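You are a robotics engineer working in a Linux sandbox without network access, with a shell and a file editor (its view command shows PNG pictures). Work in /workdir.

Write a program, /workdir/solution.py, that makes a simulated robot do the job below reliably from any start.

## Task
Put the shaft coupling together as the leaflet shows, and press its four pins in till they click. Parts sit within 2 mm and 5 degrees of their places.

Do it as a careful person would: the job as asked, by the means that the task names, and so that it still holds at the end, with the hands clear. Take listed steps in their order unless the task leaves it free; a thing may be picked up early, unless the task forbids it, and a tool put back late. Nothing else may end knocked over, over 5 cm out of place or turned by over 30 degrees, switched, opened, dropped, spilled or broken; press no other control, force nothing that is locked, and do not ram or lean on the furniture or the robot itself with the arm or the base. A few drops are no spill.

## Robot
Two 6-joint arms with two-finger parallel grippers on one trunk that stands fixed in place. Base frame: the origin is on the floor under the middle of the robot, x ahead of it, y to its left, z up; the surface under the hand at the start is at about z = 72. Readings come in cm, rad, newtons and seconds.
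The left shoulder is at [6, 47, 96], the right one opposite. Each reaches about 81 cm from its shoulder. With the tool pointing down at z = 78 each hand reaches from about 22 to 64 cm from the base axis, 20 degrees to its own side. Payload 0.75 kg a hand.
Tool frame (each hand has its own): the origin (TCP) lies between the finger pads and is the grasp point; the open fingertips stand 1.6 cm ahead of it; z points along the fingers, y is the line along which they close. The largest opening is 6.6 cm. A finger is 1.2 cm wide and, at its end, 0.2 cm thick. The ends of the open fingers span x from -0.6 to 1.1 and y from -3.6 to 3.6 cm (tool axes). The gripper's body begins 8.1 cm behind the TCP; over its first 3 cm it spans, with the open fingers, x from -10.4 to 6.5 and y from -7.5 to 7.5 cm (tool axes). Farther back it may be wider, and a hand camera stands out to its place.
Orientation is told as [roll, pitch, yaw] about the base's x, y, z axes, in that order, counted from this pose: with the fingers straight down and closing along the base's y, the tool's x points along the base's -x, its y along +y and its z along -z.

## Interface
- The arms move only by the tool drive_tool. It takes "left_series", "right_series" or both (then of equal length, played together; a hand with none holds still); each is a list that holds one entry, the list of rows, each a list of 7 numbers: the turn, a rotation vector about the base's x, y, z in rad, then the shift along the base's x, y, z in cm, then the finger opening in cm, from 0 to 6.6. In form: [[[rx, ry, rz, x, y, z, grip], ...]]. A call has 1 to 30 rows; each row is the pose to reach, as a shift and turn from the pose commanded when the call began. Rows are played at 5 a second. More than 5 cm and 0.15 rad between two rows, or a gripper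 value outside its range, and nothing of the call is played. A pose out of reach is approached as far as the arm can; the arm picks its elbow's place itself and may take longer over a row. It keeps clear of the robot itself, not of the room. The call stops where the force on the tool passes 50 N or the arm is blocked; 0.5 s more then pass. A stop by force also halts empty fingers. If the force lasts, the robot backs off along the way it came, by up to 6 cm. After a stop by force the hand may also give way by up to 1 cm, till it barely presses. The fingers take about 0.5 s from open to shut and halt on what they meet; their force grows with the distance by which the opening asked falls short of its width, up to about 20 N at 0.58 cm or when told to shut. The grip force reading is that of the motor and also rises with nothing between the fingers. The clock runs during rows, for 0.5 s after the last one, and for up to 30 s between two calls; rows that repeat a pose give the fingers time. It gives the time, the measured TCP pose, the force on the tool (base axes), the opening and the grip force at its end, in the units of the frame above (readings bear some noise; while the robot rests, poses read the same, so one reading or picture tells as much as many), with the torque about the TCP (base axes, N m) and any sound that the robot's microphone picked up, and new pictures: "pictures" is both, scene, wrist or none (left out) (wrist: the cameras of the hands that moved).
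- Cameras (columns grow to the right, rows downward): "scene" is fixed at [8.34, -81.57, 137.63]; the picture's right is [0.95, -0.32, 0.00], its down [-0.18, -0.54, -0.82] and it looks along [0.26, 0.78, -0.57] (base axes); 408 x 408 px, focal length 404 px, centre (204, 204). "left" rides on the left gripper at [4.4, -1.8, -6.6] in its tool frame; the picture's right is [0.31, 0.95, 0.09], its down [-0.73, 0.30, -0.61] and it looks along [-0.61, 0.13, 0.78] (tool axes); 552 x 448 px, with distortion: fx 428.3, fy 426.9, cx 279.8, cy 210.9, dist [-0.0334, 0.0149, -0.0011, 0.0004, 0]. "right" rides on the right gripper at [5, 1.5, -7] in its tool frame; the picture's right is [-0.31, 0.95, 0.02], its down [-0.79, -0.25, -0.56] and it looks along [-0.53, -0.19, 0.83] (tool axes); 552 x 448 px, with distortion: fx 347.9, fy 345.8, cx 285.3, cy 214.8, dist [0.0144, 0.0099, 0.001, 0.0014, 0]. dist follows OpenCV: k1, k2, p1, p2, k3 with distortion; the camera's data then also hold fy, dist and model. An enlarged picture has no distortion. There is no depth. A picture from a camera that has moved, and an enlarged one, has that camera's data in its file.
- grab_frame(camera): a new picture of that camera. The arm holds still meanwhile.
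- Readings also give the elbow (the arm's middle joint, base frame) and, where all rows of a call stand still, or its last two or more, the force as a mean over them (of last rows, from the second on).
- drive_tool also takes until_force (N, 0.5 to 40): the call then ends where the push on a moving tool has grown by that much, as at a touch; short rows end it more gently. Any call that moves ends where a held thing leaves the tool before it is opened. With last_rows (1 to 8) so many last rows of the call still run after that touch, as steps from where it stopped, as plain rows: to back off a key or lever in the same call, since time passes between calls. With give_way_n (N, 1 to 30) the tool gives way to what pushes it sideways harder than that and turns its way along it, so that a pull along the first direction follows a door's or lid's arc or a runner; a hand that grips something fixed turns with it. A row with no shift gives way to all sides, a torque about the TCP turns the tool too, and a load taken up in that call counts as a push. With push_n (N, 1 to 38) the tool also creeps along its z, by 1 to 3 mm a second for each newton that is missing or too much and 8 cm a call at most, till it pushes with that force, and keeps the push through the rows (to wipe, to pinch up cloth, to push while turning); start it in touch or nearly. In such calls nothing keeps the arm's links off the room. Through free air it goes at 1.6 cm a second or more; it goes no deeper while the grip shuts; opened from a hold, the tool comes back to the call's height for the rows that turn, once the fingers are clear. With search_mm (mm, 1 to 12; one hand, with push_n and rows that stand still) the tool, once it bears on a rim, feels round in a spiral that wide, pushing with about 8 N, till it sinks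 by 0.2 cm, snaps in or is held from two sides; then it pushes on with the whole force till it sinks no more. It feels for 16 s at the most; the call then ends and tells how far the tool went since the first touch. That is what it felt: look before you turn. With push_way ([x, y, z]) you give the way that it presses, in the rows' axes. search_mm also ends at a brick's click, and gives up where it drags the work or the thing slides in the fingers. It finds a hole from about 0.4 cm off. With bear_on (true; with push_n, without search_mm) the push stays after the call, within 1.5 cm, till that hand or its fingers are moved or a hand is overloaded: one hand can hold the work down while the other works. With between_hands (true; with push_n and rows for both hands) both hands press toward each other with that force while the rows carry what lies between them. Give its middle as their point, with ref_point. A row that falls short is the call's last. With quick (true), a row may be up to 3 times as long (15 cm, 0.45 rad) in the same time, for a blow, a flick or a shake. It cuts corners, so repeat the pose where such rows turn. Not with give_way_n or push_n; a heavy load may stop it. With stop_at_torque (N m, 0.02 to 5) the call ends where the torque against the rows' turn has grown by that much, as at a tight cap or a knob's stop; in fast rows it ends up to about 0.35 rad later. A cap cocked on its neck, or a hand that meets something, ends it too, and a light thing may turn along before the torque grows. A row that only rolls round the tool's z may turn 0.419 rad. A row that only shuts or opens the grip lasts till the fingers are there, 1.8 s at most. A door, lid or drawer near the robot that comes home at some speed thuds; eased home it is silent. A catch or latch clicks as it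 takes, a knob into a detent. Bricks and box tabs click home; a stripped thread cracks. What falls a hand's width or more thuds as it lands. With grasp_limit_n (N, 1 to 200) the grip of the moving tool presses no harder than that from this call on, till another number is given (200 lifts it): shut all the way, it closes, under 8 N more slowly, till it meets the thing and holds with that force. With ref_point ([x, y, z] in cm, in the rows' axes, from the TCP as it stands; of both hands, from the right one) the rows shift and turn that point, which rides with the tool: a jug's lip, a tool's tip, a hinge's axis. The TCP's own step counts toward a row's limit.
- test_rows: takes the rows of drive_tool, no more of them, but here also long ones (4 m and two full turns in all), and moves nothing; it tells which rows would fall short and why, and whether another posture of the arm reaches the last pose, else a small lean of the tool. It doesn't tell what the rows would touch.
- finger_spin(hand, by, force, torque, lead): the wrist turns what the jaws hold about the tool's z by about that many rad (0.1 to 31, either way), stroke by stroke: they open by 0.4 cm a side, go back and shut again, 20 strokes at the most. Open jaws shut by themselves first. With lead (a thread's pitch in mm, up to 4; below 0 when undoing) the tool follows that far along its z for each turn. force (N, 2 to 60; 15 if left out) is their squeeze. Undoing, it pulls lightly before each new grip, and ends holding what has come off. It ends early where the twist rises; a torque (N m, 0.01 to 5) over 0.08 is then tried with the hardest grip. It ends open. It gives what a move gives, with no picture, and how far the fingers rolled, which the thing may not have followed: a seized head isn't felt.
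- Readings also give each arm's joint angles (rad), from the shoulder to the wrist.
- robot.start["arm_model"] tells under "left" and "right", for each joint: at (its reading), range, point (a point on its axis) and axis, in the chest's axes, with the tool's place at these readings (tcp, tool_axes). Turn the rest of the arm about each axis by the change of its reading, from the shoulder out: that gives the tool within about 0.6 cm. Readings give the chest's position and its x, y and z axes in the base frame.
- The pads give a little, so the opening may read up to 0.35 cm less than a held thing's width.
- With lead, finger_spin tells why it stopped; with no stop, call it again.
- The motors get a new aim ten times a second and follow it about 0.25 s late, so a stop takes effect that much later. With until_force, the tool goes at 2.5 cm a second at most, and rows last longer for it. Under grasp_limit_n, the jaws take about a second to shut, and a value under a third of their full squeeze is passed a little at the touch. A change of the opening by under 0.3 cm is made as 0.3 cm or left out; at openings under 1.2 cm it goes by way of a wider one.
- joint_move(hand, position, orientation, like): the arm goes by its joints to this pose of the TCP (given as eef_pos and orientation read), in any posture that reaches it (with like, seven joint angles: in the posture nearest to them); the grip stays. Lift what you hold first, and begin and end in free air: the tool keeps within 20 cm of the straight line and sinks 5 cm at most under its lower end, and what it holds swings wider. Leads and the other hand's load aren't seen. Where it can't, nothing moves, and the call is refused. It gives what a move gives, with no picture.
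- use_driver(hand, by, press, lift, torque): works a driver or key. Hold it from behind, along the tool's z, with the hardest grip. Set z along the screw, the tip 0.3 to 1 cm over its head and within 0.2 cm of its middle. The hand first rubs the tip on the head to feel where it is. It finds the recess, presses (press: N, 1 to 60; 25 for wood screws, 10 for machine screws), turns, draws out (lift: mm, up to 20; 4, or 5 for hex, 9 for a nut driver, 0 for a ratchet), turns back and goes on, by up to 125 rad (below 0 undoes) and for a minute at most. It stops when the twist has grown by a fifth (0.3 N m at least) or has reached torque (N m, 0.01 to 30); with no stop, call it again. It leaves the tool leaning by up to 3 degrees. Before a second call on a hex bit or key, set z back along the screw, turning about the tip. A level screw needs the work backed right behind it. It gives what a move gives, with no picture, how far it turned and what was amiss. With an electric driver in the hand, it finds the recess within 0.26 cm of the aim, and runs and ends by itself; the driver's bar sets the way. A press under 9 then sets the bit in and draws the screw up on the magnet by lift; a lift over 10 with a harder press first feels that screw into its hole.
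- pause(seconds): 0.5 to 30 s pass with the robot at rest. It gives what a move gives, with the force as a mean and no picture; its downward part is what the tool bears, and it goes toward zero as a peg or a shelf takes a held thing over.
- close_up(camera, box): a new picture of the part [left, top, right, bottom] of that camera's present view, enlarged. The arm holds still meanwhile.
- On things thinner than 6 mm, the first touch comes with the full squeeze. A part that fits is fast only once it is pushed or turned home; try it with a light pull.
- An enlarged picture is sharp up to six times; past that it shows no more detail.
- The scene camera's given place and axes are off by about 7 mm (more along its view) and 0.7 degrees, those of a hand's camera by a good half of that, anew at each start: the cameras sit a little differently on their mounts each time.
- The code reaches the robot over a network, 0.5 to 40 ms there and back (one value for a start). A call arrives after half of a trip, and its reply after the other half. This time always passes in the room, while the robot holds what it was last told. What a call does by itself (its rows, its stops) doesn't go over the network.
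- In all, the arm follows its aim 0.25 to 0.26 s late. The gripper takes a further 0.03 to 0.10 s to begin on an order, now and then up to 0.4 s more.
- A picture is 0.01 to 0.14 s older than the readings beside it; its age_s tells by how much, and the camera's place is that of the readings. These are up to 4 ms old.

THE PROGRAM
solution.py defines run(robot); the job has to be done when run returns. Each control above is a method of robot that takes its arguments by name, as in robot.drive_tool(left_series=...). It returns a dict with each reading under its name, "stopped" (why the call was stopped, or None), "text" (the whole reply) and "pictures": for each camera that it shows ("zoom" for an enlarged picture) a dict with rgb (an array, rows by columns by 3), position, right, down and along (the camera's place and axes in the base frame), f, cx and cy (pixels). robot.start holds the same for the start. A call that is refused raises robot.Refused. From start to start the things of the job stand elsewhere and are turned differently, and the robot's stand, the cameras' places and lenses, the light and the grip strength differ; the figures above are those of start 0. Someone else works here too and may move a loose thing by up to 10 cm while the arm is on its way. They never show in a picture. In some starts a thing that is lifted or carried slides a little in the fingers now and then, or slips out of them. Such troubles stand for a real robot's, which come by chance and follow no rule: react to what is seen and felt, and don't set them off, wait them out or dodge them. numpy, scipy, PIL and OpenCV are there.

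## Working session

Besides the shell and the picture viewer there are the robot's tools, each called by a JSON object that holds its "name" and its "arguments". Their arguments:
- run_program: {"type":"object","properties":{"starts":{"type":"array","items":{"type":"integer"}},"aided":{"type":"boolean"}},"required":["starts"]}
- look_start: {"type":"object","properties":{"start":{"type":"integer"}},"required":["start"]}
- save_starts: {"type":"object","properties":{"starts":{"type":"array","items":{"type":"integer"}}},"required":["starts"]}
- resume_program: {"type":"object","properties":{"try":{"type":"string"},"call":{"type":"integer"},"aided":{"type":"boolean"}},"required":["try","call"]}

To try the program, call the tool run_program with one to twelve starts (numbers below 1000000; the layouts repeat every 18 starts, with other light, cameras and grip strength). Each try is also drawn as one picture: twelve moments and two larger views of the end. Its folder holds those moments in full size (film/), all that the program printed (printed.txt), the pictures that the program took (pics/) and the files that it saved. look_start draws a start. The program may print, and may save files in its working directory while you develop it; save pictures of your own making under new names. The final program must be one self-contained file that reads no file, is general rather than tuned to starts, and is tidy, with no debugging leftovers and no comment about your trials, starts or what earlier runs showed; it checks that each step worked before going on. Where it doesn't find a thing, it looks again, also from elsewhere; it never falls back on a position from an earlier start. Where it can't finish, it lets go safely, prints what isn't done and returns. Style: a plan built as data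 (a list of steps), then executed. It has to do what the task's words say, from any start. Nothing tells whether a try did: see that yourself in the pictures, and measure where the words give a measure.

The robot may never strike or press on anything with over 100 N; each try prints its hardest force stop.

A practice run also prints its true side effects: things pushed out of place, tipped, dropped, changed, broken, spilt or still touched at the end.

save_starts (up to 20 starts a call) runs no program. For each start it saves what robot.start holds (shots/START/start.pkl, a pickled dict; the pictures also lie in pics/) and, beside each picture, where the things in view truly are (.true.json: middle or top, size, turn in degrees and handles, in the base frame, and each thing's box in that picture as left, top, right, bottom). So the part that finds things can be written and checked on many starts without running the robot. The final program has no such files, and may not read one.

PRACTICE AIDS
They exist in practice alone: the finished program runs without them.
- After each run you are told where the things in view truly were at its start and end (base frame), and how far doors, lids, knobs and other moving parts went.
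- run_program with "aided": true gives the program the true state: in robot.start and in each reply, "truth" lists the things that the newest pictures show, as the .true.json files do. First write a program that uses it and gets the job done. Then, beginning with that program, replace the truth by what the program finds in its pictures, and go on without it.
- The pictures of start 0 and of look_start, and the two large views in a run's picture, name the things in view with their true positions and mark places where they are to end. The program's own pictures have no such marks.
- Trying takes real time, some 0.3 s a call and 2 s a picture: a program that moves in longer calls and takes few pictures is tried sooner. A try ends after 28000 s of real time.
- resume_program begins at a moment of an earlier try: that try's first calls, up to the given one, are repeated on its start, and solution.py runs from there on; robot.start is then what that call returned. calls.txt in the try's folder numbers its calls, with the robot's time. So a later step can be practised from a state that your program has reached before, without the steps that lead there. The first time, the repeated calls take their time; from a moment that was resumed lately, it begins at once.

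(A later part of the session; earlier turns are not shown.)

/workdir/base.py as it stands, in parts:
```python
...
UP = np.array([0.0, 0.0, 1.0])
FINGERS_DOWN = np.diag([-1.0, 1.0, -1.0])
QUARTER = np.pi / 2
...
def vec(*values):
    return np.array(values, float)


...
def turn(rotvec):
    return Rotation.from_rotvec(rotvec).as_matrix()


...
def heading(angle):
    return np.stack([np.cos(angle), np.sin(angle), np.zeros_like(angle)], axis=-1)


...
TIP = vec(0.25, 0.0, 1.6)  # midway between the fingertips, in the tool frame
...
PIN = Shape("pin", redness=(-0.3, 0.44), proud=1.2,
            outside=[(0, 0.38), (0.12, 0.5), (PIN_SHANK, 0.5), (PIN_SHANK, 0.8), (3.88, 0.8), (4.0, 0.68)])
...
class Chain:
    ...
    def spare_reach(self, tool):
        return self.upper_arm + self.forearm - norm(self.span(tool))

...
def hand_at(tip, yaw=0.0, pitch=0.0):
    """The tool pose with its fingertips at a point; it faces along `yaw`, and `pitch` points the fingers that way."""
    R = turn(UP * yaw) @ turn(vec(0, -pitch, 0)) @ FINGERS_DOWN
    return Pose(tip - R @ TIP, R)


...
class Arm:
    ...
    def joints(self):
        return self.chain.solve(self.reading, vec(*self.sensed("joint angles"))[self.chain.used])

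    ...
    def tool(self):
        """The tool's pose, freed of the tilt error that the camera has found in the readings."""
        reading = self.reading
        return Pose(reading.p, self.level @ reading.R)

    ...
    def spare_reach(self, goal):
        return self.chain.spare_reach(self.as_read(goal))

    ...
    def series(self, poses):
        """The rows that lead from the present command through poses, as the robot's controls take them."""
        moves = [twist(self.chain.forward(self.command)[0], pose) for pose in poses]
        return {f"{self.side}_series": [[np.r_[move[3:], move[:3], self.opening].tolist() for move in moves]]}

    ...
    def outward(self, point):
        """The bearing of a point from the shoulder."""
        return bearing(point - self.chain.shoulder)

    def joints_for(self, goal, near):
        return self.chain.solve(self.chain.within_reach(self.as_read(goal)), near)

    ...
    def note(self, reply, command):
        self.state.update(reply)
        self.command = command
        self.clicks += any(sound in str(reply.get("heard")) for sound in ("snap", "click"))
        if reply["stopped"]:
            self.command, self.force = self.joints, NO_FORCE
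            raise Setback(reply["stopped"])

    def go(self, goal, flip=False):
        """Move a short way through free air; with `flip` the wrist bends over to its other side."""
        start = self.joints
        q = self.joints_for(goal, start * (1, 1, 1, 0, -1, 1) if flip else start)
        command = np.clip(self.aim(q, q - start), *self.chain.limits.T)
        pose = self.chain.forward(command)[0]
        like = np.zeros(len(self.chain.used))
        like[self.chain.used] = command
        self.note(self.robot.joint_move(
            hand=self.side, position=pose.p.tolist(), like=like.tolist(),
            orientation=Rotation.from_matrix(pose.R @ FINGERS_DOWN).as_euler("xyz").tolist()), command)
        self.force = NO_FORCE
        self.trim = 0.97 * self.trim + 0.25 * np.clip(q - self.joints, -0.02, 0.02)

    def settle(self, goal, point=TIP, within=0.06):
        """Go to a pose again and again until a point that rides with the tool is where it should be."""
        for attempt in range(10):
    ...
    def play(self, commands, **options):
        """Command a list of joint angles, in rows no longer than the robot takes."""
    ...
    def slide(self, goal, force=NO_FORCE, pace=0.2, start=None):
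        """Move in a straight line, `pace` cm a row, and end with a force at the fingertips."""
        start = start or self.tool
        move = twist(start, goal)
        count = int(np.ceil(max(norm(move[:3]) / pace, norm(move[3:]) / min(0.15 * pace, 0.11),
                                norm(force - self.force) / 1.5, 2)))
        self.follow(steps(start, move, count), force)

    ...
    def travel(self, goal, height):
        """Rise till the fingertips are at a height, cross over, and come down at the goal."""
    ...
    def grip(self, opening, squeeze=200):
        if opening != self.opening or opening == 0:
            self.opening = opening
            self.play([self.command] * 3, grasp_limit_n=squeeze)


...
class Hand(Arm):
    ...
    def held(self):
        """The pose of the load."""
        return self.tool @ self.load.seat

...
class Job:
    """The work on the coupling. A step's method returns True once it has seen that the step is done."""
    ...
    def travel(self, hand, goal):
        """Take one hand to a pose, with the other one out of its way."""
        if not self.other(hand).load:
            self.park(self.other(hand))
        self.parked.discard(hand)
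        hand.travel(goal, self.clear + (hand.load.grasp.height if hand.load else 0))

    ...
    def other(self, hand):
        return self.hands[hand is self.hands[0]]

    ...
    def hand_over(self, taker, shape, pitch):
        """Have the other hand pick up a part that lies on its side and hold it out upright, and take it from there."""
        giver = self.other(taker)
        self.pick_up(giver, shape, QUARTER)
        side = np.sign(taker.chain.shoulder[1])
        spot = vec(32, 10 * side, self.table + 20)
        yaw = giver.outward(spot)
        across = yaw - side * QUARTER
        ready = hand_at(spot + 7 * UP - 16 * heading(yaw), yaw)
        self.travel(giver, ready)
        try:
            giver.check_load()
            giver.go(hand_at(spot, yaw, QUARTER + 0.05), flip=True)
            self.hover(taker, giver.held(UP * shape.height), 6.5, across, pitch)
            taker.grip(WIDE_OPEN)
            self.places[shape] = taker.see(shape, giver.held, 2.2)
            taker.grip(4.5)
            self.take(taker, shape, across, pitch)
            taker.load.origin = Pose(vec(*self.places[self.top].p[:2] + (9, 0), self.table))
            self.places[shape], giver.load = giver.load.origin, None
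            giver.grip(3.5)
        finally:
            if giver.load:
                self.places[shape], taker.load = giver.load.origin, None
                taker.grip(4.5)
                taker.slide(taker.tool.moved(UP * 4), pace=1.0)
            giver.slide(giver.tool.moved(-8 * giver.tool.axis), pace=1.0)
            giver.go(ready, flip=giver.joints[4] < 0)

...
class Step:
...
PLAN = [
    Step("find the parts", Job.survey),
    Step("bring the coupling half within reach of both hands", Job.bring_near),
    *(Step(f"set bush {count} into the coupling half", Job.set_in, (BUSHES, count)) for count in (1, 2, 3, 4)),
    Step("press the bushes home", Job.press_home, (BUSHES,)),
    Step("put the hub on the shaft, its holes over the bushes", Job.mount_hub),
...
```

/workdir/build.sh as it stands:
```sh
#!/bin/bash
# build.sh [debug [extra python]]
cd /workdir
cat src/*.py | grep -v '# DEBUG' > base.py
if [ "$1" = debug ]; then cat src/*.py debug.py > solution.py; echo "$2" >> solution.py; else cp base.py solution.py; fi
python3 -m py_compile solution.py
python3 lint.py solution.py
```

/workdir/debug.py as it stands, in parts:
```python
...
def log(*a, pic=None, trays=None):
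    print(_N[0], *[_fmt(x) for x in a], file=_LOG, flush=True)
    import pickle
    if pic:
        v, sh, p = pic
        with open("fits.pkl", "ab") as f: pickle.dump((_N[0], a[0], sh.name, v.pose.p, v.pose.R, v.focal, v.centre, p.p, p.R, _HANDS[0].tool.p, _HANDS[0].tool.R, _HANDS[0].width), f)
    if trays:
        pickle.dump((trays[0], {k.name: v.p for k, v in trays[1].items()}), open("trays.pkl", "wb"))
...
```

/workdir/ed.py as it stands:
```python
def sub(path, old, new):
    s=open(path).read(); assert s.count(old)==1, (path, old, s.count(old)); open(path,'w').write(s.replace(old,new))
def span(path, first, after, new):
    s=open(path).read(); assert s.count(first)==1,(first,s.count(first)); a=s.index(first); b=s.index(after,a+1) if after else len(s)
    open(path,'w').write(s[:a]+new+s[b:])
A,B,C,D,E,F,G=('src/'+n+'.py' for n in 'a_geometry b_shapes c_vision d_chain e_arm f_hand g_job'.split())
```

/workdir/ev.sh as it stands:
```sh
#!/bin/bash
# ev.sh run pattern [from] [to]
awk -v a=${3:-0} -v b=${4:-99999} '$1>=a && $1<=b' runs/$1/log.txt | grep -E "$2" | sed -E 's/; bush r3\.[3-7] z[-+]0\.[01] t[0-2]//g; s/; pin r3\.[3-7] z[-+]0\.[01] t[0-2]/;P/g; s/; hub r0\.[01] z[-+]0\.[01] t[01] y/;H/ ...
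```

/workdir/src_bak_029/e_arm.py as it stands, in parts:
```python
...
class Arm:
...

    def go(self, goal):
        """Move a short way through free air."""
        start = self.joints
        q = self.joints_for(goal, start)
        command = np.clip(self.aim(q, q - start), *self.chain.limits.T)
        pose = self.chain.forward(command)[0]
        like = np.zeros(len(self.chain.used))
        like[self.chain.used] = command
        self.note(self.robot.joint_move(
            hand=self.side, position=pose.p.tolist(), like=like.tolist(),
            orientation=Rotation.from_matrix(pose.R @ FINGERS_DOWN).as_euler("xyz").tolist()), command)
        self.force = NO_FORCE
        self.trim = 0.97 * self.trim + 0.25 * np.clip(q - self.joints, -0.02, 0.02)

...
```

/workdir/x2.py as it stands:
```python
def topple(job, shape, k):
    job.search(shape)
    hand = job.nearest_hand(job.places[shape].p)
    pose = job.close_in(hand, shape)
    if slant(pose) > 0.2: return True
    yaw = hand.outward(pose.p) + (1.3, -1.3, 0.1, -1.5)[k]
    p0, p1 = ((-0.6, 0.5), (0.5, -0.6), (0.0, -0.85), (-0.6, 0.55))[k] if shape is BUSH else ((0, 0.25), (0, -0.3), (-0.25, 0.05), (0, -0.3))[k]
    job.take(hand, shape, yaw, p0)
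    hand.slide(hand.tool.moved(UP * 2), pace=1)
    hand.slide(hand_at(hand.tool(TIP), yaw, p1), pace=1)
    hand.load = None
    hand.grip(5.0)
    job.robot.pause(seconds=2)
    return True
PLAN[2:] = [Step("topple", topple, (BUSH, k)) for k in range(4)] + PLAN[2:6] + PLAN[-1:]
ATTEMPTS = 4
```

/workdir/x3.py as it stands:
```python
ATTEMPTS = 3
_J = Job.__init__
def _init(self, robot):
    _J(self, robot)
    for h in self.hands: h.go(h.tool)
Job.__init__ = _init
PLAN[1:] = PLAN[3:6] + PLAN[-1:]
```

```bash
cd /workdir && cat > x4.py <<'E'
def run(robot):
    job = Job(robot)
    for giver in job.hands:
        taker = job.other(giver)
        side = np.sign(taker.chain.shoulder[1])
        giver.grip(1.8)
        for x, y, z in ((32, 10, 20), (34, 10, 21), (36, 8, 21), (34, 4, 21), (34, 0, 21), (32, 10, 23), (36, 10, 18)):
            spot = vec(x, y * side, job.table + z)
            yaw = giver.outward(spot)
            for back, up in ((16, 7), (8, 4), (0, 0)):
                ready = hand_at(spot + up * UP - back * heading(yaw), yaw)
                goal = hand_at(spot, yaw, QUARTER + 0.05)
                if giver.spare_reach(ready) < 0.5: continue
                job.travel(giver, ready)
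                try:
                    giver.go(goal, flip=True)
                    print(giver.side, x, y, z, back, "ok", giver.joints)
                    giver.go(ready, flip=True)
                    break
                except robot.Refused as e:
                    print(giver.side, x, y, z, back, str(e)[:30], giver.joints_for(goal, giver.joints * (1, 1, 1, 0, -1, 1)), robot.test_rows(**giver.series([goal]))["text"][:200])
E
./build.sh debug "$(cat x4.py)"
```

```text
(no output)
```

{"name": "run_program", "arguments": {"starts": [105], "aided": true}}

```text
start 105: the program ran to its end; ended at 143 s after 64 calls; force stops 0; side effects: none; picture: runs/036_start105/film.png
truly, at the start (base frame, cm): coupling half middle [48.2, -1.7, 76.5], turned 177.0 degrees; coupling hub middle [44.9, -24.3, 75.1], turned 155.0 degrees; rubber bush middle [32.1, -18.7, 74.0], turned -179.0 degrees; rubber bush middle [30.8, -23.3, 74.0], turned 31.0 degrees; rubber bush middle [30.9, -26.9, 74.0], turned 122.0 degrees; rubber bush middle [32.1, -35.0, 74.0], turned -44.0 degrees; coupling pin middle [37.5, 28.5, 75.1], turned -155.0 degrees; coupling pin middle [35.9, 18.2, 75.1], turned 23.0 degrees; coupling pin middle [45.4, 28.4, 75.1], turned -53.0 degrees; coupling pin middle [43.7, 16.5, 75.1], turned -68.0 degrees; coupling pin tray middle [40.7, 22.4, 73.7], turned -94.0 degrees; coupling bush tray middle [38.2, -24.8, 73.4], turned -81.0 degrees; flapped carton near flap middle [66.3, 5.6, 82.7], turned to 181.3 degrees (shut 0.0, open 186.0); shaft coupling leaflet middle [64.8, -27.6, 86.0], turned -92.0 degrees; steel sleeve middle [67.0, 32.6, 79.7], turned 105.0 degrees
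truly, at the end (base frame, cm): coupling half middle [48.2, -1.7, 76.5], turned 177.0 degrees; coupling hub middle [44.9, -24.3, 75.1], turned 155.0 degrees; rubber bush middle [32.1, -18.7, 74.0], turned -179.0 degrees; rubber bush middle [30.8, -23.3, 74.0], turned 31.0 degrees; rubber bush middle [30.9, -26.9, 74.0], turned 122.0 degrees; rubber bush middle [32.1, -35.0, 74.0], turned -44.0 degrees; coupling pin middle [37.5, 28.5, 75.1], turned -155.0 degrees; coupling pin middle [35.9, 18.2, 75.1], turned 23.0 degrees; coupling pin middle [45.4, 28.4, 75.1], turned -53.0 degrees; coupling pin middle [43.7, 16.5, 75.1], turned -68.0 degrees; coupling pin tray middle [40.7, 22.4, 73.7], turned -94.0 degrees; coupling bush tray middle [38.2, -24.8, 73.4], turned -81.0 degrees; steel sleeve middle [67.0, 32.6, 79.7], turned 105.0 degrees; flapped carton near flap middle [66.3, 5.6, 82.7], turned to 181.3 degrees (shut 0.0, open 186.0)
truly, parts that move: flapped carton near flap turns from 0 (shut) to 186 (open) degrees: 181.3 at the start, 181.3 to 181.3 on the way, 181.3 at the end
left 32 10 20 16 ok [ 1.14  0.68  1.83 -0.   -0.99  0.01]
left 34 10 21 16 ok [ 1.11  0.67  1.8  -0.   -0.94  0.  ]
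left 36 8 21 16 ok [ 1.07  0.66  1.83  0.   -0.96 -0.  ]
left 34 4 21 16 ok [ 1.07  0.57  2.03 -0.   -1.08  0.  ]
left 34 0 21 16 ok [ 1.03  0.51  2.17  0.01 -1.15 -0.01]
left 32 10 23 16 ok [ 1.14  0.6   1.84 -0.   -0.92  0.  ]
left 36 10 18 16 ok [ 1.08  0.76  1.74  0.   -0.98 -0.  ]
right 32 10 20 16 ok [ 1.14  0.68  1.83  0.   -0.99 -0.  ]
right 34 10 21 16 ok [ 1.11  0.67  1.8  -0.   -0.94 -0.01]
right 36 8 21 16 ok [ 1.07  0.65  1.84  0.   -0.96 -0.  ]
right 34 4 21 16 ok [ 1.07  0.57  2.03  0.01 -1.08 -0.01]
right 34 0 21 16 ok [ 1.03  0.52  2.17  0.   -1.16 -0.01]
right 32 10 23 16 ok [ 1.14  0.6   1.84  0.   -0.93  0.01]
right 36 10 18 16 ok [ 1.08  0.77  1.74  0.   -0.98  0.  ]
```

```bash
cd /workdir && sed -n 394,412p runs/035_start105/calls.txt | cut -c1-300; ls runs/035_start105/ runs/035_start105/film | head -40
```

```text
394 411.1 s drive_tool
395 412.9 s drive_tool
396 414.4 s drive_tool
397 417.9 s drive_tool
398 418.6 s joint_move
399 418.7 s close_up
400 420.1 s drive_tool
401 421.6 s drive_tool
402 424.1 s drive_tool
403 425.3 s joint_move
404 428.9 s drive_tool
405 430.4 s drive_tool
406 431.4 s joint_move
407 432.2 s joint_move
408 432.9 s joint_move
409 434.2 s drive_tool
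410 435.3 s drive_tool
411 437.1 s drive_tool
412 438.8 s drive_tool
runs/035_start105/:
calls.txt
film
film.png
fits.pkl
log.txt
pics
printed.txt
solution.py
trays.pkl

runs/035_start105/film:
00_0s.png
01_22s.png
02_46s.png
03_79s.png
04_100s.png
05_129s.png
06_160s.png
07_202s.png
08_252s.png
09_349s.png
10_431s.png
11_517s.png
```

```bash
cd /workdir && cat > x4.py <<'E'
def run(robot):
    job = Job(robot)
    giver = job.hands[1]
    giver.opening = 0
    print(giver.joints, giver.tool(TIP), giver.tool.axis, giver.width, job.hands[0].tool.p)
    side = 1
    ready = giver.tool
    for x, y, z in ((32, 10, 20), (34, 10, 21), (36, 8, 21), (34, 4, 21), (34, 0, 21), (32, 10, 23), (36, 10, 18)):
        spot = vec(x, y * side, job.table + z)
        yaw = giver.outward(spot)
        for lean in (0, 0.06, -0.06):
            giver.level = turn(vec(lean, lean, 0))
            goal = hand_at(spot, yaw, QUARTER + 0.05)
            try:
                giver.go(goal, flip=True)
                print(giver.side, x, y, z, lean, "ok", giver.joints)
                giver.go(ready, flip=True)
            except robot.Refused as e:
                print(giver.side, x, y, z, lean, str(e)[:30], giver.joints_for(goal, giver.joints * (1, 1, 1, 0, -1, 1)), robot.test_rows(**giver.series([goal]))["text"][:200])
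E
./build.sh debug "$(cat x4.py)"
```

```text
(no output)
```

{"name": "resume_program", "arguments": {"try": "035_start105", "call": 399, "aided": true}}

```text
start 105: the program ran to its end; ended at 420 s after 44 calls; force stops 0; side effects: coupling bush2 is still touched; picture: runs/037_start105/film.png
truly, at the start (base frame, cm): coupling half middle [48.2, -1.7, 76.5], turned 177.0 degrees; coupling hub middle [44.9, -24.3, 75.1], turned 155.0 degrees; rubber bush middle [32.1, -18.7, 74.0], turned -179.0 degrees; rubber bush middle [30.8, -23.3, 74.0], turned 31.0 degrees; rubber bush middle [30.9, -26.9, 74.0], turned 122.0 degrees; rubber bush middle [32.1, -35.0, 74.0], turned -44.0 degrees; coupling pin middle [37.5, 28.5, 75.1], turned -155.0 degrees; coupling pin middle [35.9, 18.2, 75.1], turned 23.0 degrees; coupling pin middle [45.4, 28.4, 75.1], turned -53.0 degrees; coupling pin middle [43.7, 16.5, 75.1], turned -68.0 degrees; coupling pin tray middle [40.7, 22.4, 73.7], turned -94.0 degrees; coupling bush tray middle [38.2, -24.8, 73.4], turned -81.0 degrees; flapped carton near flap middle [66.3, 5.6, 82.7], turned to 181.3 degrees (shut 0.0, open 186.0); shaft coupling leaflet middle [64.8, -27.6, 86.0], turned -92.0 degrees; steel sleeve middle [67.0, 32.6, 79.7], turned 105.0 degrees
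truly, at the end (base frame, cm): coupling half middle [34.5, 1.3, 76.5], turned -177.0 degrees; coupling hub middle [44.9, -24.3, 75.1], turned 155.0 degrees; rubber bush middle [36.8, 3.9, 77.2], turned -166.0 degrees; rubber bush middle [27.7, -23.5, 74.1], turned 48.0 degrees; rubber bush middle [24.8, -3.3, 100.9], turned 155.0 degrees; rubber bush middle [30.4, -36.9, 74.1], turned -173.0 degrees; coupling pin middle [37.5, 28.5, 75.1], turned -155.0 degrees; coupling pin middle [35.9, 18.2, 75.1], turned 23.0 degrees; coupling pin middle [45.4, 28.4, 75.1], turned -53.0 degrees; coupling pin middle [43.7, 16.5, 75.1], turned -68.0 degrees; coupling pin tray middle [40.7, 22.4, 73.7], turned -94.0 degrees; coupling bush tray middle [38.2, -24.8, 73.4], turned -81.0 degrees; steel sleeve middle [67.0, 32.6, 79.7], turned 105.0 degrees; steel sleeve middle [69.4, 31.2, 80.2], turned 51.0 degrees
truly, parts that move: flapped carton near flap turns from 0 (shut) to 186 (open) degrees: 181.3 at the start, 181.3 to 181.3 on the way, 181.3 at the end
osture; short by 5.2 cm and 0.646 rad; another posture of the arm reaches the last pose)
right 34 4 21 0.06 it found no way there; nothing [ 1.07  0.56  2.03 -0.01 -1.05 -0.08] right hand would fall short: row 1 (row 1: the arm can't take that pose from this posture; short by 5.2 cm and 0.646 rad; another posture of the arm reaches the last pose)
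right 34 4 21 -0.06 it found no way there; nothing [ 1.07  0.59  2.03  0.01 -1.12  0.08] right hand would fall short: row 1 (row 1: the arm can't take that pose from this posture; short by 5.2 cm and 0.646 rad; another posture of the arm reaches the last pose)
right 34 0 21 0 it found no way there; nothing [ 1.03  0.52  2.17  0.   -1.17 -0.  ] right hand would fall short: row 1 (row 1: the arm can't take that pose from this posture; short by 4.8 cm and 0.681 rad; another posture of the arm reaches the last pose)
right 34 0 21 0.06 it found no way there; nothing [ 1.03  0.5   2.17 -0.01 -1.13 -0.08] right hand would fall short: row 1 (row 1: the arm can't take that pose from this posture; short by 4.8 cm and 0.681 rad; another posture of the arm reaches the last pose)
right 34 0 21 -0.06 it found no way there; nothing [ 1.04  0.53  2.17  0.01 -1.2   0.08] right hand would fall short: row 1 (row 1: the arm can't take that pose from this posture; short by 4.8 cm and 0.681 rad; another posture of the arm reaches the last pose)
right 32 10 23 0 it found no way there; nothing [ 1.14  0.6   1.85  0.   -0.93 -0.  ] every row is in reach
right 32 10 23 0.06 it found no way there; nothing [ 1.14  0.59  1.85 -0.01 -0.89 -0.08] every row is in reach
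right 32 10 23 -0.06 it found no way there; nothing [ 1.15  0.62  1.84  0.01 -0.97  0.07] every row is in reach
right 36 10 18 0 it found no way there; nothing [ 1.09  0.77  1.74  0.   -0.99 -0.  ] right hand would fall short: row 1 (row 1: the arm can't take that pose from this posture; short by 7.7 cm and 0.646 rad; another posture of the arm reaches the last pose)
right 36 10 18 0.06 it found no way there; nothing [ 1.08  0.76  1.75 -0.01 -0.95 -0.08] right hand would fall short: row 1 (row 1: the arm can't take that pose from this posture; short by 7.7 cm and 0.646 rad; another posture of the arm reaches the last pose)
right 36 10 18 -0.06 it found no way there; nothing [ 1.09  0.78  1.74  0.01 -1.02  0.08] right hand would fall short: row 1 (row 1: the arm can't take that pose from this posture; short by 7.7 cm and 0.646 rad; another posture of the arm reaches the last pose)
```

```bash
cd /workdir && python3 - <<'E'
from ed import *
sub(E,'''    def go(self, goal, flip=False):
        """Move a short way through free air; with `flip` the wrist bends over to its other side."""
        start = self.joints
        q = self.joints_for(goal, start * (1, 1, 1, 0, -1, 1) if flip else start)
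''','''    def go(self, goal):
        """Move a short way through free air."""
        start = self.joints
        q = self.joints_for(goal, start)
''')
sub(G,'''        yaw = giver.outward(spot)
        across = yaw - side * QUARTER
''','''        across = 0.2 * side
        yaw = across + side * QUARTER
''')
sub(G,"giver.go(hand_at(spot, yaw, QUARTER + 0.05), flip=True)","giver.slide(hand_at(spot, yaw, QUARTER + 0.05), pace=2.0)\n            log('given', giver.joints, giver.held.p, giver.held.axis)  # DEBUG")
sub(G,"giver.go(ready, flip=giver.joints[4] < 0)","giver.slide(ready, pace=2.0)")
E
./build.sh debug "$(cat x3.py)"
```

```text
(no output)
```

{"name": "resume_program", "arguments": {"try": "034_start105", "call": 237, "aided": true}}

```text
start 105: the program ran to its end; ended at 572 s after 260 calls; force stops 0; side effects: none; picture: runs/038_start105/film.png
truly, at the start (base frame, cm): coupling half middle [48.2, -1.7, 76.5], turned 177.0 degrees; coupling hub middle [44.9, -24.3, 75.1], turned 155.0 degrees; rubber bush middle [32.1, -18.7, 74.0], turned -179.0 degrees; rubber bush middle [30.8, -23.3, 74.0], turned 31.0 degrees; rubber bush middle [30.9, -26.9, 74.0], turned 122.0 degrees; rubber bush middle [32.1, -35.0, 74.0], turned -44.0 degrees; coupling pin middle [37.5, 28.5, 75.1], turned -155.0 degrees; coupling pin middle [35.9, 18.2, 75.1], turned 23.0 degrees; coupling pin middle [45.4, 28.4, 75.1], turned -53.0 degrees; coupling pin middle [43.7, 16.5, 75.1], turned -68.0 degrees; coupling pin tray middle [40.7, 22.4, 73.7], turned -94.0 degrees; coupling bush tray middle [38.2, -24.8, 73.4], turned -81.0 degrees; flapped carton near flap middle [66.3, 5.6, 82.7], turned to 181.3 degrees (shut 0.0, open 186.0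); shaft coupling leaflet middle [64.8, -27.6, 86.0], turned -92.0 degrees; steel sleeve middle [67.0, 32.6, 79.7], turned 105.0 degrees
truly, at the end (base frame, cm): coupling half middle [34.5, 1.3, 76.5], turned -177.0 degrees; coupling hub middle [44.9, -24.3, 75.1], turned 155.0 degrees; rubber bush middle [36.8, 3.9, 77.2], turned -166.0 degrees; rubber bush middle [27.7, -23.5, 74.1], turned 48.0 degrees; rubber bush middle [32.3, -27.4, 74.1], turned 50.0 degrees; rubber bush middle [30.4, -36.9, 74.1], turned -173.0 degrees; coupling pin middle [37.5, 28.5, 75.1], turned -155.0 degrees; coupling pin middle [35.9, 18.2, 75.1], turned 23.0 degrees; coupling pin middle [45.4, 28.4, 75.1], turned -53.0 degrees; coupling pin middle [43.7, 16.5, 75.1], turned -68.0 degrees; coupling bush tray middle [38.2, -24.8, 73.4], turned -81.0 degrees; coupling pin tray middle [40.7, 22.4, 73.7], turned -94.0 degrees; shaft coupling leaflet middle [64.8, -27.6, 86.0], turned -92.0 degrees
truly, parts that move: flapped carton near flap turns from 0 (shut) to 186 (open) degrees: 181.3 at the start, 181.3 to 181.3 on the way, 181.3 at the end
set bush 2 into the coupling half: it found no way there; nothing moved
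set bush 2 into the coupling half: it found no way there; nothing moved
set bush 2 into the coupling half: it found no way there; nothing moved
Not done: set bush 2 into the coupling half; set bush 3 into the coupling half; set bush 4 into the coupling half
T half[34.5, 1.3, 76.5]/-177/0; bush r3.5 z+0.5 t0
calls 257 real 392 cpu 25
```

```bash
cd /workdir && ./ev.sh 038_start105 "given|SETB|room|load|took" | head; n=$(grep given runs/038_start105/log.txt | head -1 | cut -d' ' -f1); sed -n $((n+235)),$((n+252))p runs/038_start105/calls.txt | tr '\n' ';'
```

```text
67 room [33.81 3.11 86.84] left hand would fall short: row 1 (row 1: the arm would meet the other arm; short by 0.6 cm and 0.017 rad; no clear posture reaches t
99 took bush 1.84 [0.69 -0.06 1.19] [-1. -0. 0.03]
104 load bush 0.62 [0.62 0.01 1.17] [-1. -0.01 0.08] 1.84
105 given [0.87 0.74 1.56 2.03 1.07 -2.4] [32.14 9.52 92.94] [-0. 0.04 1.]
114 SETBACK it found no way there; nothing moved T 34.5,1.3/-177/0; bush r3.5 z+0.5 t0; bush r6.4 z+24.8 t95
164 took bush 1.76 [0.64 0.04 1.17] [-1. 0. 0.03]
169 load bush 0.51 [0.55 0.01 1.03] [-1. -0.01 0.03] 1.76
170 given [0.87 0.74 1.57 2.04 1.07 -2.4] [32.05 9.51 93.06] [0.01 -0.02 1.]
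179 SETBACK it found no way there; nothing moved T 34.5,1.3/-177/0; bush r3.5 z+0.5 t0; bush r6.2 z+25.1 t91
227 took bush 1.80 [0.51 0.2 1.09] [-1. 0. 0.02]
340 348.1 s joint_move;341 348.1 s close_up;342 352.0 s drive_tool;343 352.0 s test_rows;344 355.3 s drive_tool;345 356.1 s joint_move;346 356.1 s close_up;347 357.5 s drive_tool;348 358.8 s drive_tool;349 360.4 s drive_tool;350 362.9 s drive_tool;351 366.6 s drive_tool;352 369.8 s drive_tool;353 370.5 s joint_move;354 375.2 s drive_tool;355 376.8 s drive_tool;356 377.8 s joint_move;357 378.6 s joint_move;
```

```bash
cd /workdir && python3 - <<'E'
from ed import *
sub(E,'''        self.note(self.robot.joint_move(
            hand=self.side, position=pose.p.tolist(), like=like.tolist(),
            orientation=Rotation.from_matrix(pose.R @ FINGERS_DOWN).as_euler("xyz").tolist()), command)
''','''        try:
            self.note(self.robot.joint_move(
                hand=self.side, position=pose.p.tolist(), like=like.tolist(),
                orientation=Rotation.from_matrix(pose.R @ FINGERS_DOWN).as_euler("xyz").tolist()), command)
        except self.robot.Refused:
            log("by rows")  # DEBUG
            self.play([command] * 2)
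''')
sub(E,'"""Move a short way through free air."""','"""Move a short way through free air: by the joints, or by rows where that is refused, as near the other hand."""')
E
./build.sh debug "$(cat x3.py)"
```

```text
(no output)
```

{"name": "resume_program", "arguments": {"try": "034_start105", "call": 237, "aided": true}}

```text
start 105: the program ran to its end; ended at 643 s after 320 calls; force stops 0; side effects: none; picture: runs/039_start105/film.png
truly, at the start (base frame, cm): coupling half middle [48.2, -1.7, 76.5], turned 177.0 degrees; coupling hub middle [44.9, -24.3, 75.1], turned 155.0 degrees; rubber bush middle [32.1, -18.7, 74.0], turned -179.0 degrees; rubber bush middle [30.8, -23.3, 74.0], turned 31.0 degrees; rubber bush middle [30.9, -26.9, 74.0], turned 122.0 degrees; rubber bush middle [32.1, -35.0, 74.0], turned -44.0 degrees; coupling pin middle [37.5, 28.5, 75.1], turned -155.0 degrees; coupling pin middle [35.9, 18.2, 75.1], turned 23.0 degrees; coupling pin middle [45.4, 28.4, 75.1], turned -53.0 degrees; coupling pin middle [43.7, 16.5, 75.1], turned -68.0 degrees; coupling pin tray middle [40.7, 22.4, 73.7], turned -94.0 degrees; coupling bush tray middle [38.2, -24.8, 73.4], turned -81.0 degrees; flapped carton near flap middle [66.3, 5.6, 82.7], turned to 181.3 degrees (shut 0.0, open 186.0); shaft coupling leaflet middle [64.8, -27.6, 86.0], turned -92.0 degrees; steel sleeve middle [67.0, 32.6, 79.7], turned 105.0 degrees
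truly, at the end (base frame, cm): coupling half middle [34.4, 1.1, 76.5], turned -177.0 degrees; coupling hub middle [45.0, -24.2, 75.1], turned 155.0 degrees; rubber bush middle [36.7, 3.7, 77.2], turned -166.0 degrees; rubber bush middle [31.8, 3.5, 77.4], turned 134.0 degrees; rubber bush middle [36.9, -1.2, 77.7], turned -162.0 degrees; rubber bush middle [32.0, -1.5, 77.2], turned 169.0 degrees; coupling pin middle [37.5, 28.5, 75.1], turned -155.0 degrees; coupling pin middle [35.9, 18.2, 75.1], turned 23.0 degrees; coupling pin middle [45.4, 28.4, 75.1], turned -53.0 degrees; coupling pin middle [43.7, 16.5, 75.1], turned -68.0 degrees; coupling bush tray middle [38.3, -24.8, 73.4], turned -80.0 degrees; coupling pin tray middle [40.7, 22.4, 73.7], turned -94.0 degrees; shaft coupling leaflet middle [64.8, -27.6, 86.0], turned -92.0 degrees
truly, parts that move: flapped carton near flap turns from 0 (shut) to 186 (open) degrees: 181.3 at the start, 181.3 to 181.3 on the way, 181.3 at the end
The coupling is put together.
clicks 0 time 642.5
T half[34.4, 1.1, 76.5]/-177/0; bush r3.5 z+0.5 t0; bush r3.5 z+0.7 t176; bush r3.4 z+1.0 t4; bush r3.5 z+0.5 t180
calls 311 real 522 cpu 27
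```

```bash
cd /workdir && ./ev.sh 039_start105 "given|SETB|load|took|settle|by rows|spot bush 0.[4-9]" 100 | cut -c1-130 | head -70
```

```text
103 load bush 0.59 [0.52 0.01 1.03] [-0.99 -0.01 0.1] 1.80
104 given [0.87 0.74 1.56 2.03 1.07 -2.4] [32.24 9.38 93.] [-0.01 0.06 1.]
108 spot bush 0.66 [32.68 9.88 93.01] off [0.42 0.49 -0.01] lean [5.15 -2.33]
110 by rows
112 spot bush 0.64 [32.81 9.77 92.99] off [0.13 -0.1 -0.02] lean [5.55 -1.22]
113 by rows
114 by rows
116 took bush 1.94 [0.31 -0.07 2.7] [-0.04 0.09 -1.]
130 load bush 0.64 [0.22 -0.19 2.33] [0.03 0.17 -0.98] 1.94
136 settle 3 [0.02 0.04 0.05] spare 2.30 [0.19 -0.21 -1.05 -2.23 2.79 0.9]
166 spot bush 0.75 [30.58 -38.17 74.11] off [0.17 0.62 0.01] lean [89.8 6.59]
173 spot bush 0.65 [30.55 -37.98 74.05] off [-0.03 0.19 -0.06] lean [87.42 7.36]
181 took bush 1.80 [0.63 -0.01 1.66] [-1. 0.02 -0.04]
185 load bush 0.59 [0.7 0.02 1.58] [-1. -0.01 -0.04] 1.80
186 given [0.87 0.74 1.56 2.04 1.07 -2.4] [31.96 10.06 92.88] [0.02 -0.08 1.]
190 spot bush 0.61 [32.59 10.5 92.86] off [0.63 0.43 -0.03] lean [-0.51 0.75]
192 by rows
194 spot bush 0.66 [32.42 10.39 92.97] off [-0.04 -0.03 0.14] lean [-1.08 -3.64]
195 by rows
196 by rows
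198 took bush 1.84 [0.27 -0.03 2.66] [-0.06 -0.03 -1.]
212 load bush 0.83 [0.08 -0.01 2.61] [0.02 -0.01 -1.] 1.84
250 spot bush 0.62 [29.05 -24.68 74.05] off [0.2 -0.29 -0.17] lean [63.12 63.69]
257 spot bush 0.77 [27.45 -23.51 74.06] off [-0.32 -0.09 -0.01] lean [-63.7 -65.25]
263 took bush 1.76 [0.7 -0.04 1.1] [-1. 0.01 0.02]
268 load bush 0.52 [0.61 0.03 1.02] [-1. -0.02 0.03] 1.76
269 given [0.87 0.74 1.56 2.04 1.07 -2.4] [32.16 9.42 92.86] [0.02 -0.01 1.]
273 spot bush 0.66 [32.54 9.87 92.93] off [0.38 0.46 0.04] lean [1.12 -4.74]
275 by rows
277 spot bush 0.65 [32.66 9.79 92.99] off [0.12 -0.09 0.06] lean [1.59 -3.69]
278 by rows
279 by rows
281 took bush 1.87 [0.34 -0.11 2.7] [-0.07 0.02 -1.]
295 load bush 0.82 [0.27 -0.08 2.47] [0.02 0.06 -1.] 1.84
```

```bash
cd /workdir && sed '/^PLAN/,$d' x2.py > x5.py && cat >> x5.py <<'E'
PLAN[8:8] = [Step("topple", topple, (PIN, k)) for k in range(4)]
ATTEMPTS = 5
E
./build.sh debug "$(cat x5.py)"
```

```text
(no output)
```

{"name": "run_program", "arguments": {"starts": [110,113,121], "aided": true}}

```text
start 110: the program ran to its end; ended at 1027 s after 911 calls; force stops 0; side effects: none; picture: runs/040_start110/film.png
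truly, at the start (base frame, cm): coupling half middle [35.0, -6.2, 75.0], turned -180.0 degrees; coupling hub middle [27.4, -25.7, 73.6], turned -25.0 degrees; rubber bush middle [35.8, -37.0, 72.5], turned 136.0 degrees; rubber bush middle [37.9, -29.4, 72.5], turned -169.0 degrees; rubber bush middle [36.3, -23.4, 72.5], turned 100.0 degrees; rubber bush middle [35.5, -19.2, 72.5], turned 178.0 degrees; coupling pin middle [34.3, 18.9, 73.6], turned 48.0 degrees; coupling pin middle [36.0, 25.7, 73.6], turned 147.0 degrees; coupling pin middle [27.6, 17.1, 73.6], turned 62.0 degrees; coupling pin middle [31.8, 27.1, 73.6], turned -143.0 degrees; coupling bush tray middle [31.3, -28.3, 71.9], turned 89.0 degrees; flapped carton near flap middle [59.5, 1.3, 82.9], turned to 166.7 degrees (shut 0.0, open 186.0); coupling pin tray middle [33.2, 22.8, 72.2], turned 78.0 degrees; shaft coupling leaflet middle [62.1, -31.5, 84.5], turned -89.0 degrees; steel sleeve middle [65.6, 27.8, 77.8], turned 87.0 degrees; flapped carton left flap middle [75.1, 9.6, 84.3], turned to 121.5 degrees (shut 0.0, open 130.0)
truly, at the end (base frame, cm): coupling half middle [32.6, -2.0, 75.0], turned 179.0 degrees; coupling hub middle [32.6, -2.0, 78.1], turned -1.0 degrees; coupling pin middle [35.1, -4.5, 76.5], turned 34.0 degrees; coupling pin middle [35.1, 0.5, 76.5], turned -91.0 degrees; coupling pin middle [30.1, -4.4, 76.5], turned 6.0 degrees; coupling pin middle [30.2, 0.5, 76.5], turned -22.0 degrees; coupling bush tray middle [31.3, -28.3, 71.9], turned 89.0 degrees; coupling pin tray middle [33.2, 22.8, 72.2], turned 78.0 degrees; shaft coupling leaflet middle [62.1, -31.5, 84.5], turned -89.0 degrees; steel sleeve middle [62.7, 41.3, 78.2], turned 87.0 degrees; steel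 sleeve middle [64.5, 39.2, 78.7], turned 34.0 degrees; steel sleeve middle [46.9, 66.5, 72.4], turned -111.0 degrees; steel sleeve middle [67.2, 34.0, 80.3], turned -131.0 degrees; steel sleeve middle [66.9, 35.0, 78.0], turned 5.0 degrees; steel sleeve middle [63.5, 66.5, 93.7], turned 64.0 degrees; rusty steel sleeve middle [68.6, 29.2, 80.5], turned -117.0 degrees
truly, parts that move: flapped carton near flap turns from 0 (shut) to 186 (open) degrees: 166.7 at the start, 166.7 to 166.7 on the way, 166.7 at the end; flapped carton left flap turns from 0 (shut) to 130 (open) degrees: 121.5 at the start, 121.5 to 121.5 on the way, 121.5 at the end
The coupling is put together.
clicks 4 time 1027.4
T half[32.6, -2.0, 75.0]/179/0; hub r0.0 z-0.0 t0 y0; bush r3.5 z+0.0 t0; bush r3.5 z+0.0 t0; bush r3.5 z+0.0 t0; bush r3.5 z+0.0 t0; pin r3.5 z+0.0 t1; pin r3.5 z+0.0 t0; pin r3.5 z+0.0 t0; pin r3.5 z+0.0 t0
calls 906 real 1622 cpu 84

start 113: the program ran to its end; ended at 1309 s after 1049 calls; force stops 0; side effects: none; picture: runs/040_start113/film.png
truly, at the start (base frame, cm): coupling half middle [54.7, -7.8, 75.7], turned 102.0 degrees; coupling hub middle [50.8, 14.1, 74.3], turned 50.0 degrees; rubber bush middle [43.3, 21.6, 73.2], turned -156.0 degrees; rubber bush middle [39.0, 17.0, 73.2], turned -159.0 degrees; rubber bush middle [39.8, 9.9, 73.2], turned 106.0 degrees; rubber bush middle [37.7, 7.0, 73.2], turned -106.0 degrees; coupling pin middle [39.3, -23.3, 74.3], turned 81.0 degrees; coupling pin middle [43.0, -31.1, 74.3], turned 59.0 degrees; coupling pin middle [50.2, -25.5, 74.3], turned 162.0 degrees; coupling pin middle [52.8, -30.2, 74.3], turned 108.0 degrees; coupling pin tray middle [46.1, -28.0, 72.9], turned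 -84.0 degrees; coupling bush tray middle [47.1, 14.4, 72.6], turned -98.0 degrees
truly, at the end (base frame, cm): coupling half middle [34.9, -2.6, 75.7], turned 93.0 degrees; coupling hub middle [34.9, -2.6, 78.8], turned 3.0 degrees; rubber bush middle [32.3, -0.2, 75.9], turned 95.0 degrees; coupling pin middle [32.6, -5.2, 78.3], turned -122.0 degrees; coupling pin middle [32.3, -0.3, 78.3], turned -92.0 degrees; coupling pin middle [37.5, -4.9, 78.3], turned -52.0 degrees; coupling pin middle [37.3, -0.1, 78.2], turned 127.0 degrees; coupling pin tray middle [45.9, -28.1, 72.9], turned -84.0 degrees; coupling bush tray middle [47.1, 14.4, 72.6], turned -98.0 degrees
truly, parts that move: flapped carton near flap turns from 0 (shut) to 186 (open) degrees: 173.5 at the start, 173.5 to 173.5 on the way, 173.5 at the end; flapped carton left flap turns from 0 (shut) to 130 (open) degrees: 118.5 at the start, 118.5 to 118.5 on the way, 118.5 at the end
set pin 4 into the hub: stopped in row 14 (right hand): the held thing left the tool; the commanded pose is now the measured one
set pin 4 into the hub: the pin is not where it was
Not done: press the pins in till they click
T half[34.9, -2.6, 75.7]/93/0; hub r0.0 z-0.0 t0 y0; bush r3.5 z+0.0 t0; bush r3.5 z+0.0 t0; bush r3.5 z+0.0 t0; bush r3.5 z+0.0 t1; pin r3.5 z+1.1 t1; pin r3.5 z+1.1 t0; pin r3.5 z+1.1 t2; pin r3.5 z+1.0 t2
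calls 1049 real 1609 cpu 76

start 121: the program ran to its end; ended at 819 s after 762 calls; force stops 1, the hardest at 86 N; side effects: none; picture: runs/040_start121/film.png
truly, at the start (base frame, cm): coupling half middle [47.1, -15.3, 75.9], turned -12.0 degrees; coupling hub middle [43.6, 8.0, 74.5], turned -30.0 degrees; rubber bush middle [33.5, 18.4, 73.4], turned 39.0 degrees; rubber bush middle [34.5, 10.7, 73.4], turned 116.0 degrees; rubber bush middle [33.0, 6.6, 73.4], turned -31.0 degrees; rubber bush middle [34.2, 3.0, 73.4], turned 105.0 degrees; coupling pin middle [31.9, -37.5, 74.5], turned -77.0 degrees; coupling pin middle [32.9, -45.5, 74.5], turned -148.0 degrees; coupling pin middle [41.2, -36.5, 74.5], turned -72.0 degrees; coupling pin middle [42.5, -46.1, 74.5], turned 150.0 degrees; coupling bush tray middle [40.6, 9.3, 72.8], turned -88.0 degrees; coupling pin tray middle [38.6, -43.0, 73.1], turned -90.0 degrees; flapped carton near flap middle [64.3, -9.2, 81.4], turned to 186.0 degrees (shut 0.0, open 186.0); steel sleeve middle [64.2, 17.5, 78.7], turned 46.0 degrees; shaft coupling leaflet middle [65.8, -43.2, 85.3], turned -90.0 degrees; rusty steel sleeve middle [67.4, 16.6, 81.3], turned -159.0 degrees
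truly, at the end (base frame, cm): coupling half middle [29.7, -7.0, 75.9], turned -30.0 degrees; coupling hub middle [29.6, -7.0, 78.9], turned -29.0 degrees; coupling pin middle [31.9, -37.5, 74.5], turned -77.0 degrees; coupling pin middle [32.9, -45.5, 74.5], turned -148.0 degrees; coupling pin middle [41.2, -36.5, 74.5], turned -72.0 degrees; coupling pin middle [42.5, -46.1, 74.5], turned 150.0 degrees; coupling pin tray middle [38.6, -43.0, 73.1], turned -90.0 degrees; steel sleeve middle [50.7, 62.4, 73.3], turned -133.0 degrees; shaft coupling leaflet middle [65.8, -43.2, 85.3], turned -90.0 degrees; coupling bush tray middle [40.6, 9.3, 72.8], turned -88.0 degrees
truly, parts that move: flapped carton near flap turns from 0 (shut) to 186 (open) degrees: 186 at the start, 186 to 186 on the way, 186 at the end; flapped carton left flap turns from 0 (shut) to 130 (open) degrees: 117.8 at the start, 117.8 to 117.8 on the way, 117.8 at the end
put the hub on the shaft, its holes over the bushes: stopped in row 3 (left hand): the force on the tool passed its limit at 86 N (the readings are from after the stop); the commanded pose is now the measured one
put the hub on the shaft, its holes over the bushes: no hub is to be found
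put the hub on the shaft, its holes over the bushes: no hub is to be found
put the hub on the shaft, its holes over the bushes: no hub is to be found
put the hub on the shaft, its holes over the bushes: no hub is to be found
Not done: put the hub on the shaft, its holes over the bushes; topple; topple; topple; topple; set pin 1 into the hub; set pin 2 into the hub; set pin 3 into the hub; set pin 4 into the hub; press the pins in till they click
T half[29.7, -7.0, 75.9]/-30/0; hub r0.1 z-0.1 t0 y1; bush r3.5 z-0.1 t0; bush r3.4 z-0.1 t0; bush r3.4 z-0.1 t0; bush r3.6 z-0.1 t0
calls 762 real 987 cpu 37
```

```bash
cd /workdir && n=$(grep -n "===== put the hub" runs/040_start121/log.txt | head -1 | cut -d: -f1); sed -n "$n,+45p" runs/040_start121/log.txt | sed -E 's/; bush r3\.[3-7] z[-+]0\.[01] t[0-2]//g; s/coupling //; s/  +/ /g' | cut -c1-190
```

```text
352 ===== put the hub on the shaft, its holes over the bushes
360 spot hub 0.62 [43.44 7.42 72.4 ] off [ 0.12 -0.11 0.1 ] lean [-0.33 0.17]
364 spot half 0.67 [28.8 -8.64 72.01] off [-0.56 -1.13 -0.02] lean [ 0.32 -0.29]
368 spot half 0.65 [28.76 -8.68 72.01] off [-0.11 -0.11 0.01] lean [ 0.08 -0.15]
372 spot hub 0.61 [43.49 7.42 72.41] off [0.09 0.08 0. ] lean [-0.35 0.5 ]
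375 spot hub 0.68 [43.34 7.34 72.4 ] off [-0.04 -0. -0. ] lean [-0.01 -0.06]
378 took hub 3.71 [ 0.44 -0.05 3.91] [-0.08 -0. -1. ]
379 load hub 0.65 [0.45 0.01 3.89] [-0.08 -0. -1. ] 3.71
385 load hub 0.68 [0.45 0.01 3.88] [-0.08 -0. -1. ] 3.71
389 work in 0.10 [-0.04 0.26 -0.65] T half[29.3, -7.7, 75.9]/-18/0; hub r0.1 z+1.3 t0 y0
391 load hub 0.70 [0.38 0. 3.89] [-0.06 -0. -1. ] 3.71
391 hub turn -0.73 T half[29.2, -7.5, 75.9]/-18/0; hub r0.1 z-0.1 t0 y-1
392 work in 0.15 [0.03 0.11 0.05] T half[29.3, -7.7, 75.9]/-18/0; hub r0.0 z-0.1 t0 y-1
393 SETBACK stopped in row 3 (left hand): the force on the tool passed its limit at 86 N (the readings are from after the stop); the commanded pose is now the measured one T half[29.6, -7.0,
393 ===== put the hub on the shaft, its holes over the bushes
399 spot hub 0.13 [46.19 8.45 75.02] off [2.81 1.11 2.62] lean [-1.84 -0.23]
404 spot hub 0.29 [30.51 -8.59 72.89] off [-0.42 1.27 0.69] lean [-4.36 9.28]
408 spot hub 0.30 [29.63 -7.56 76.23] off [0.1 0.18 4.03] lean [11.69 3.13]
412 spot hub 0.69 [29.47 -7.62 76.98] off [-1.38 1.81 4.77] lean [0.11 0.1 ]
419 spot hub 0.75 [30.01 -7.18 76.73] off [-0.68 1.32 4.52] lean [0.78 0.2 ]
423 spot hub 0.77 [30.11 -6.79 76.97] off [-1.35 0.77 4.76] lean [0.08 0.4 ]
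440 spot hub 0.72 [30.01 -7.36 76.6 ] off [-1.41 1.24 4.39] lean [0.88 0.31]
451 spot hub 0.66 [29.93 -7.68 76.54] off [-0.77 -0.97 4.33] lean [ 1.15 -0.27]
460 spot hub 0.17 [63.05 38.97 71.82] off [ 1.3 -0.12 -0.39] lean [2.47 0.55]
464 spot hub 0.18 [64.66 39.2 70.67] off [ 2.74 0.23 -1.53] lean [-3.47 1.26]
480 spot hub 0.28 [ 65.77 -61.21 68.54] off [ 3.91 -2.04 -3.67] lean [-4.41 10.92]
486 SETBACK no hub is to be found T half[29.7, -7.0, 75.9]/-30/0; hub r0.1 z-0.1 t0 y1
486 ===== put the hub on the shaft, its holes over the bushes
492 spot hub 0.13 [46.29 8.32 74.97] off [2.91 0.98 2.56] lean [ 2.4 -0.76]
497 spot hub 0.29 [30.63 -8.58 72.95] off [-0.21 1.33 0.75] lean [-3.4 13.33]
501 spot hub 0.31 [29.59 -7.55 76.29] off [-0.02 0.22 4.08] lean [10.15 2.53]
505 spot hub 0.70 [29.5 -7.61 76.97] off [-1.25 1.65 4.76] lean [0.09 0.2 ]
511 spot hub 0.74 [30. -7.16 76.75] off [-0.83 1.31 4.54] lean [0.73 0.17]
515 spot hub 0.77 [30.1 -6.8 76.98] off [-1.31 0.84 4.78] lean [0.12 0.4 ]
532 spot hub 0.72 [30.04 -7.34 76.57] off [-1.41 1.22 4.36] lean [0.86 0.4 ]
543 spot hub 0.66 [29.88 -7.69 76.51] off [-0.79 -1.09 4.31] lean [ 1.17 -0.27]
552 spot hub 0.18 [64.7 39.35 70.23] off [ 2.03 0.02 -1.97] lean [-1.64 0.93]
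556 spot hub 0.18 [64.6 39.13 70.71] off [ 1.56 0.02 -1.49] lean [-1.35 1.44]
572 spot hub 0.25 [ 63.65 -60.66 70.77] off [ 1.86 -1.56 -1.44] lean [3.2 6.75]
578 SETBACK no hub is to be found T half[29.7, -7.0, 75.9]/-30/0; hub r0.1 z-0.1 t0 y1
578 ===== put the hub on the shaft, its holes over the bushes
584 spot hub 0.12 [46.35 8.35 74.83] off [2.97 1.01 2.42] lean [3.58 0.12]
589 spot hub 0.26 [30.64 -8.52 73.08] off [-0.26 1.4 0.87] lean [-3.34 14.62]
593 spot hub 0.31 [29.52 -7.5 76.21] off [-0.07 0.29 4. ] lean [9.97 2.41]
602 spot hub 0.75 [30.01 -7.16 76.75] off [-0.81 1.26 4.54] lean [0.75 0.16]
606 spot hub 0.77 [30.12 -6.79 76.97] off [-1.42 0.81 4.76] lean [0.04 0.43]
```

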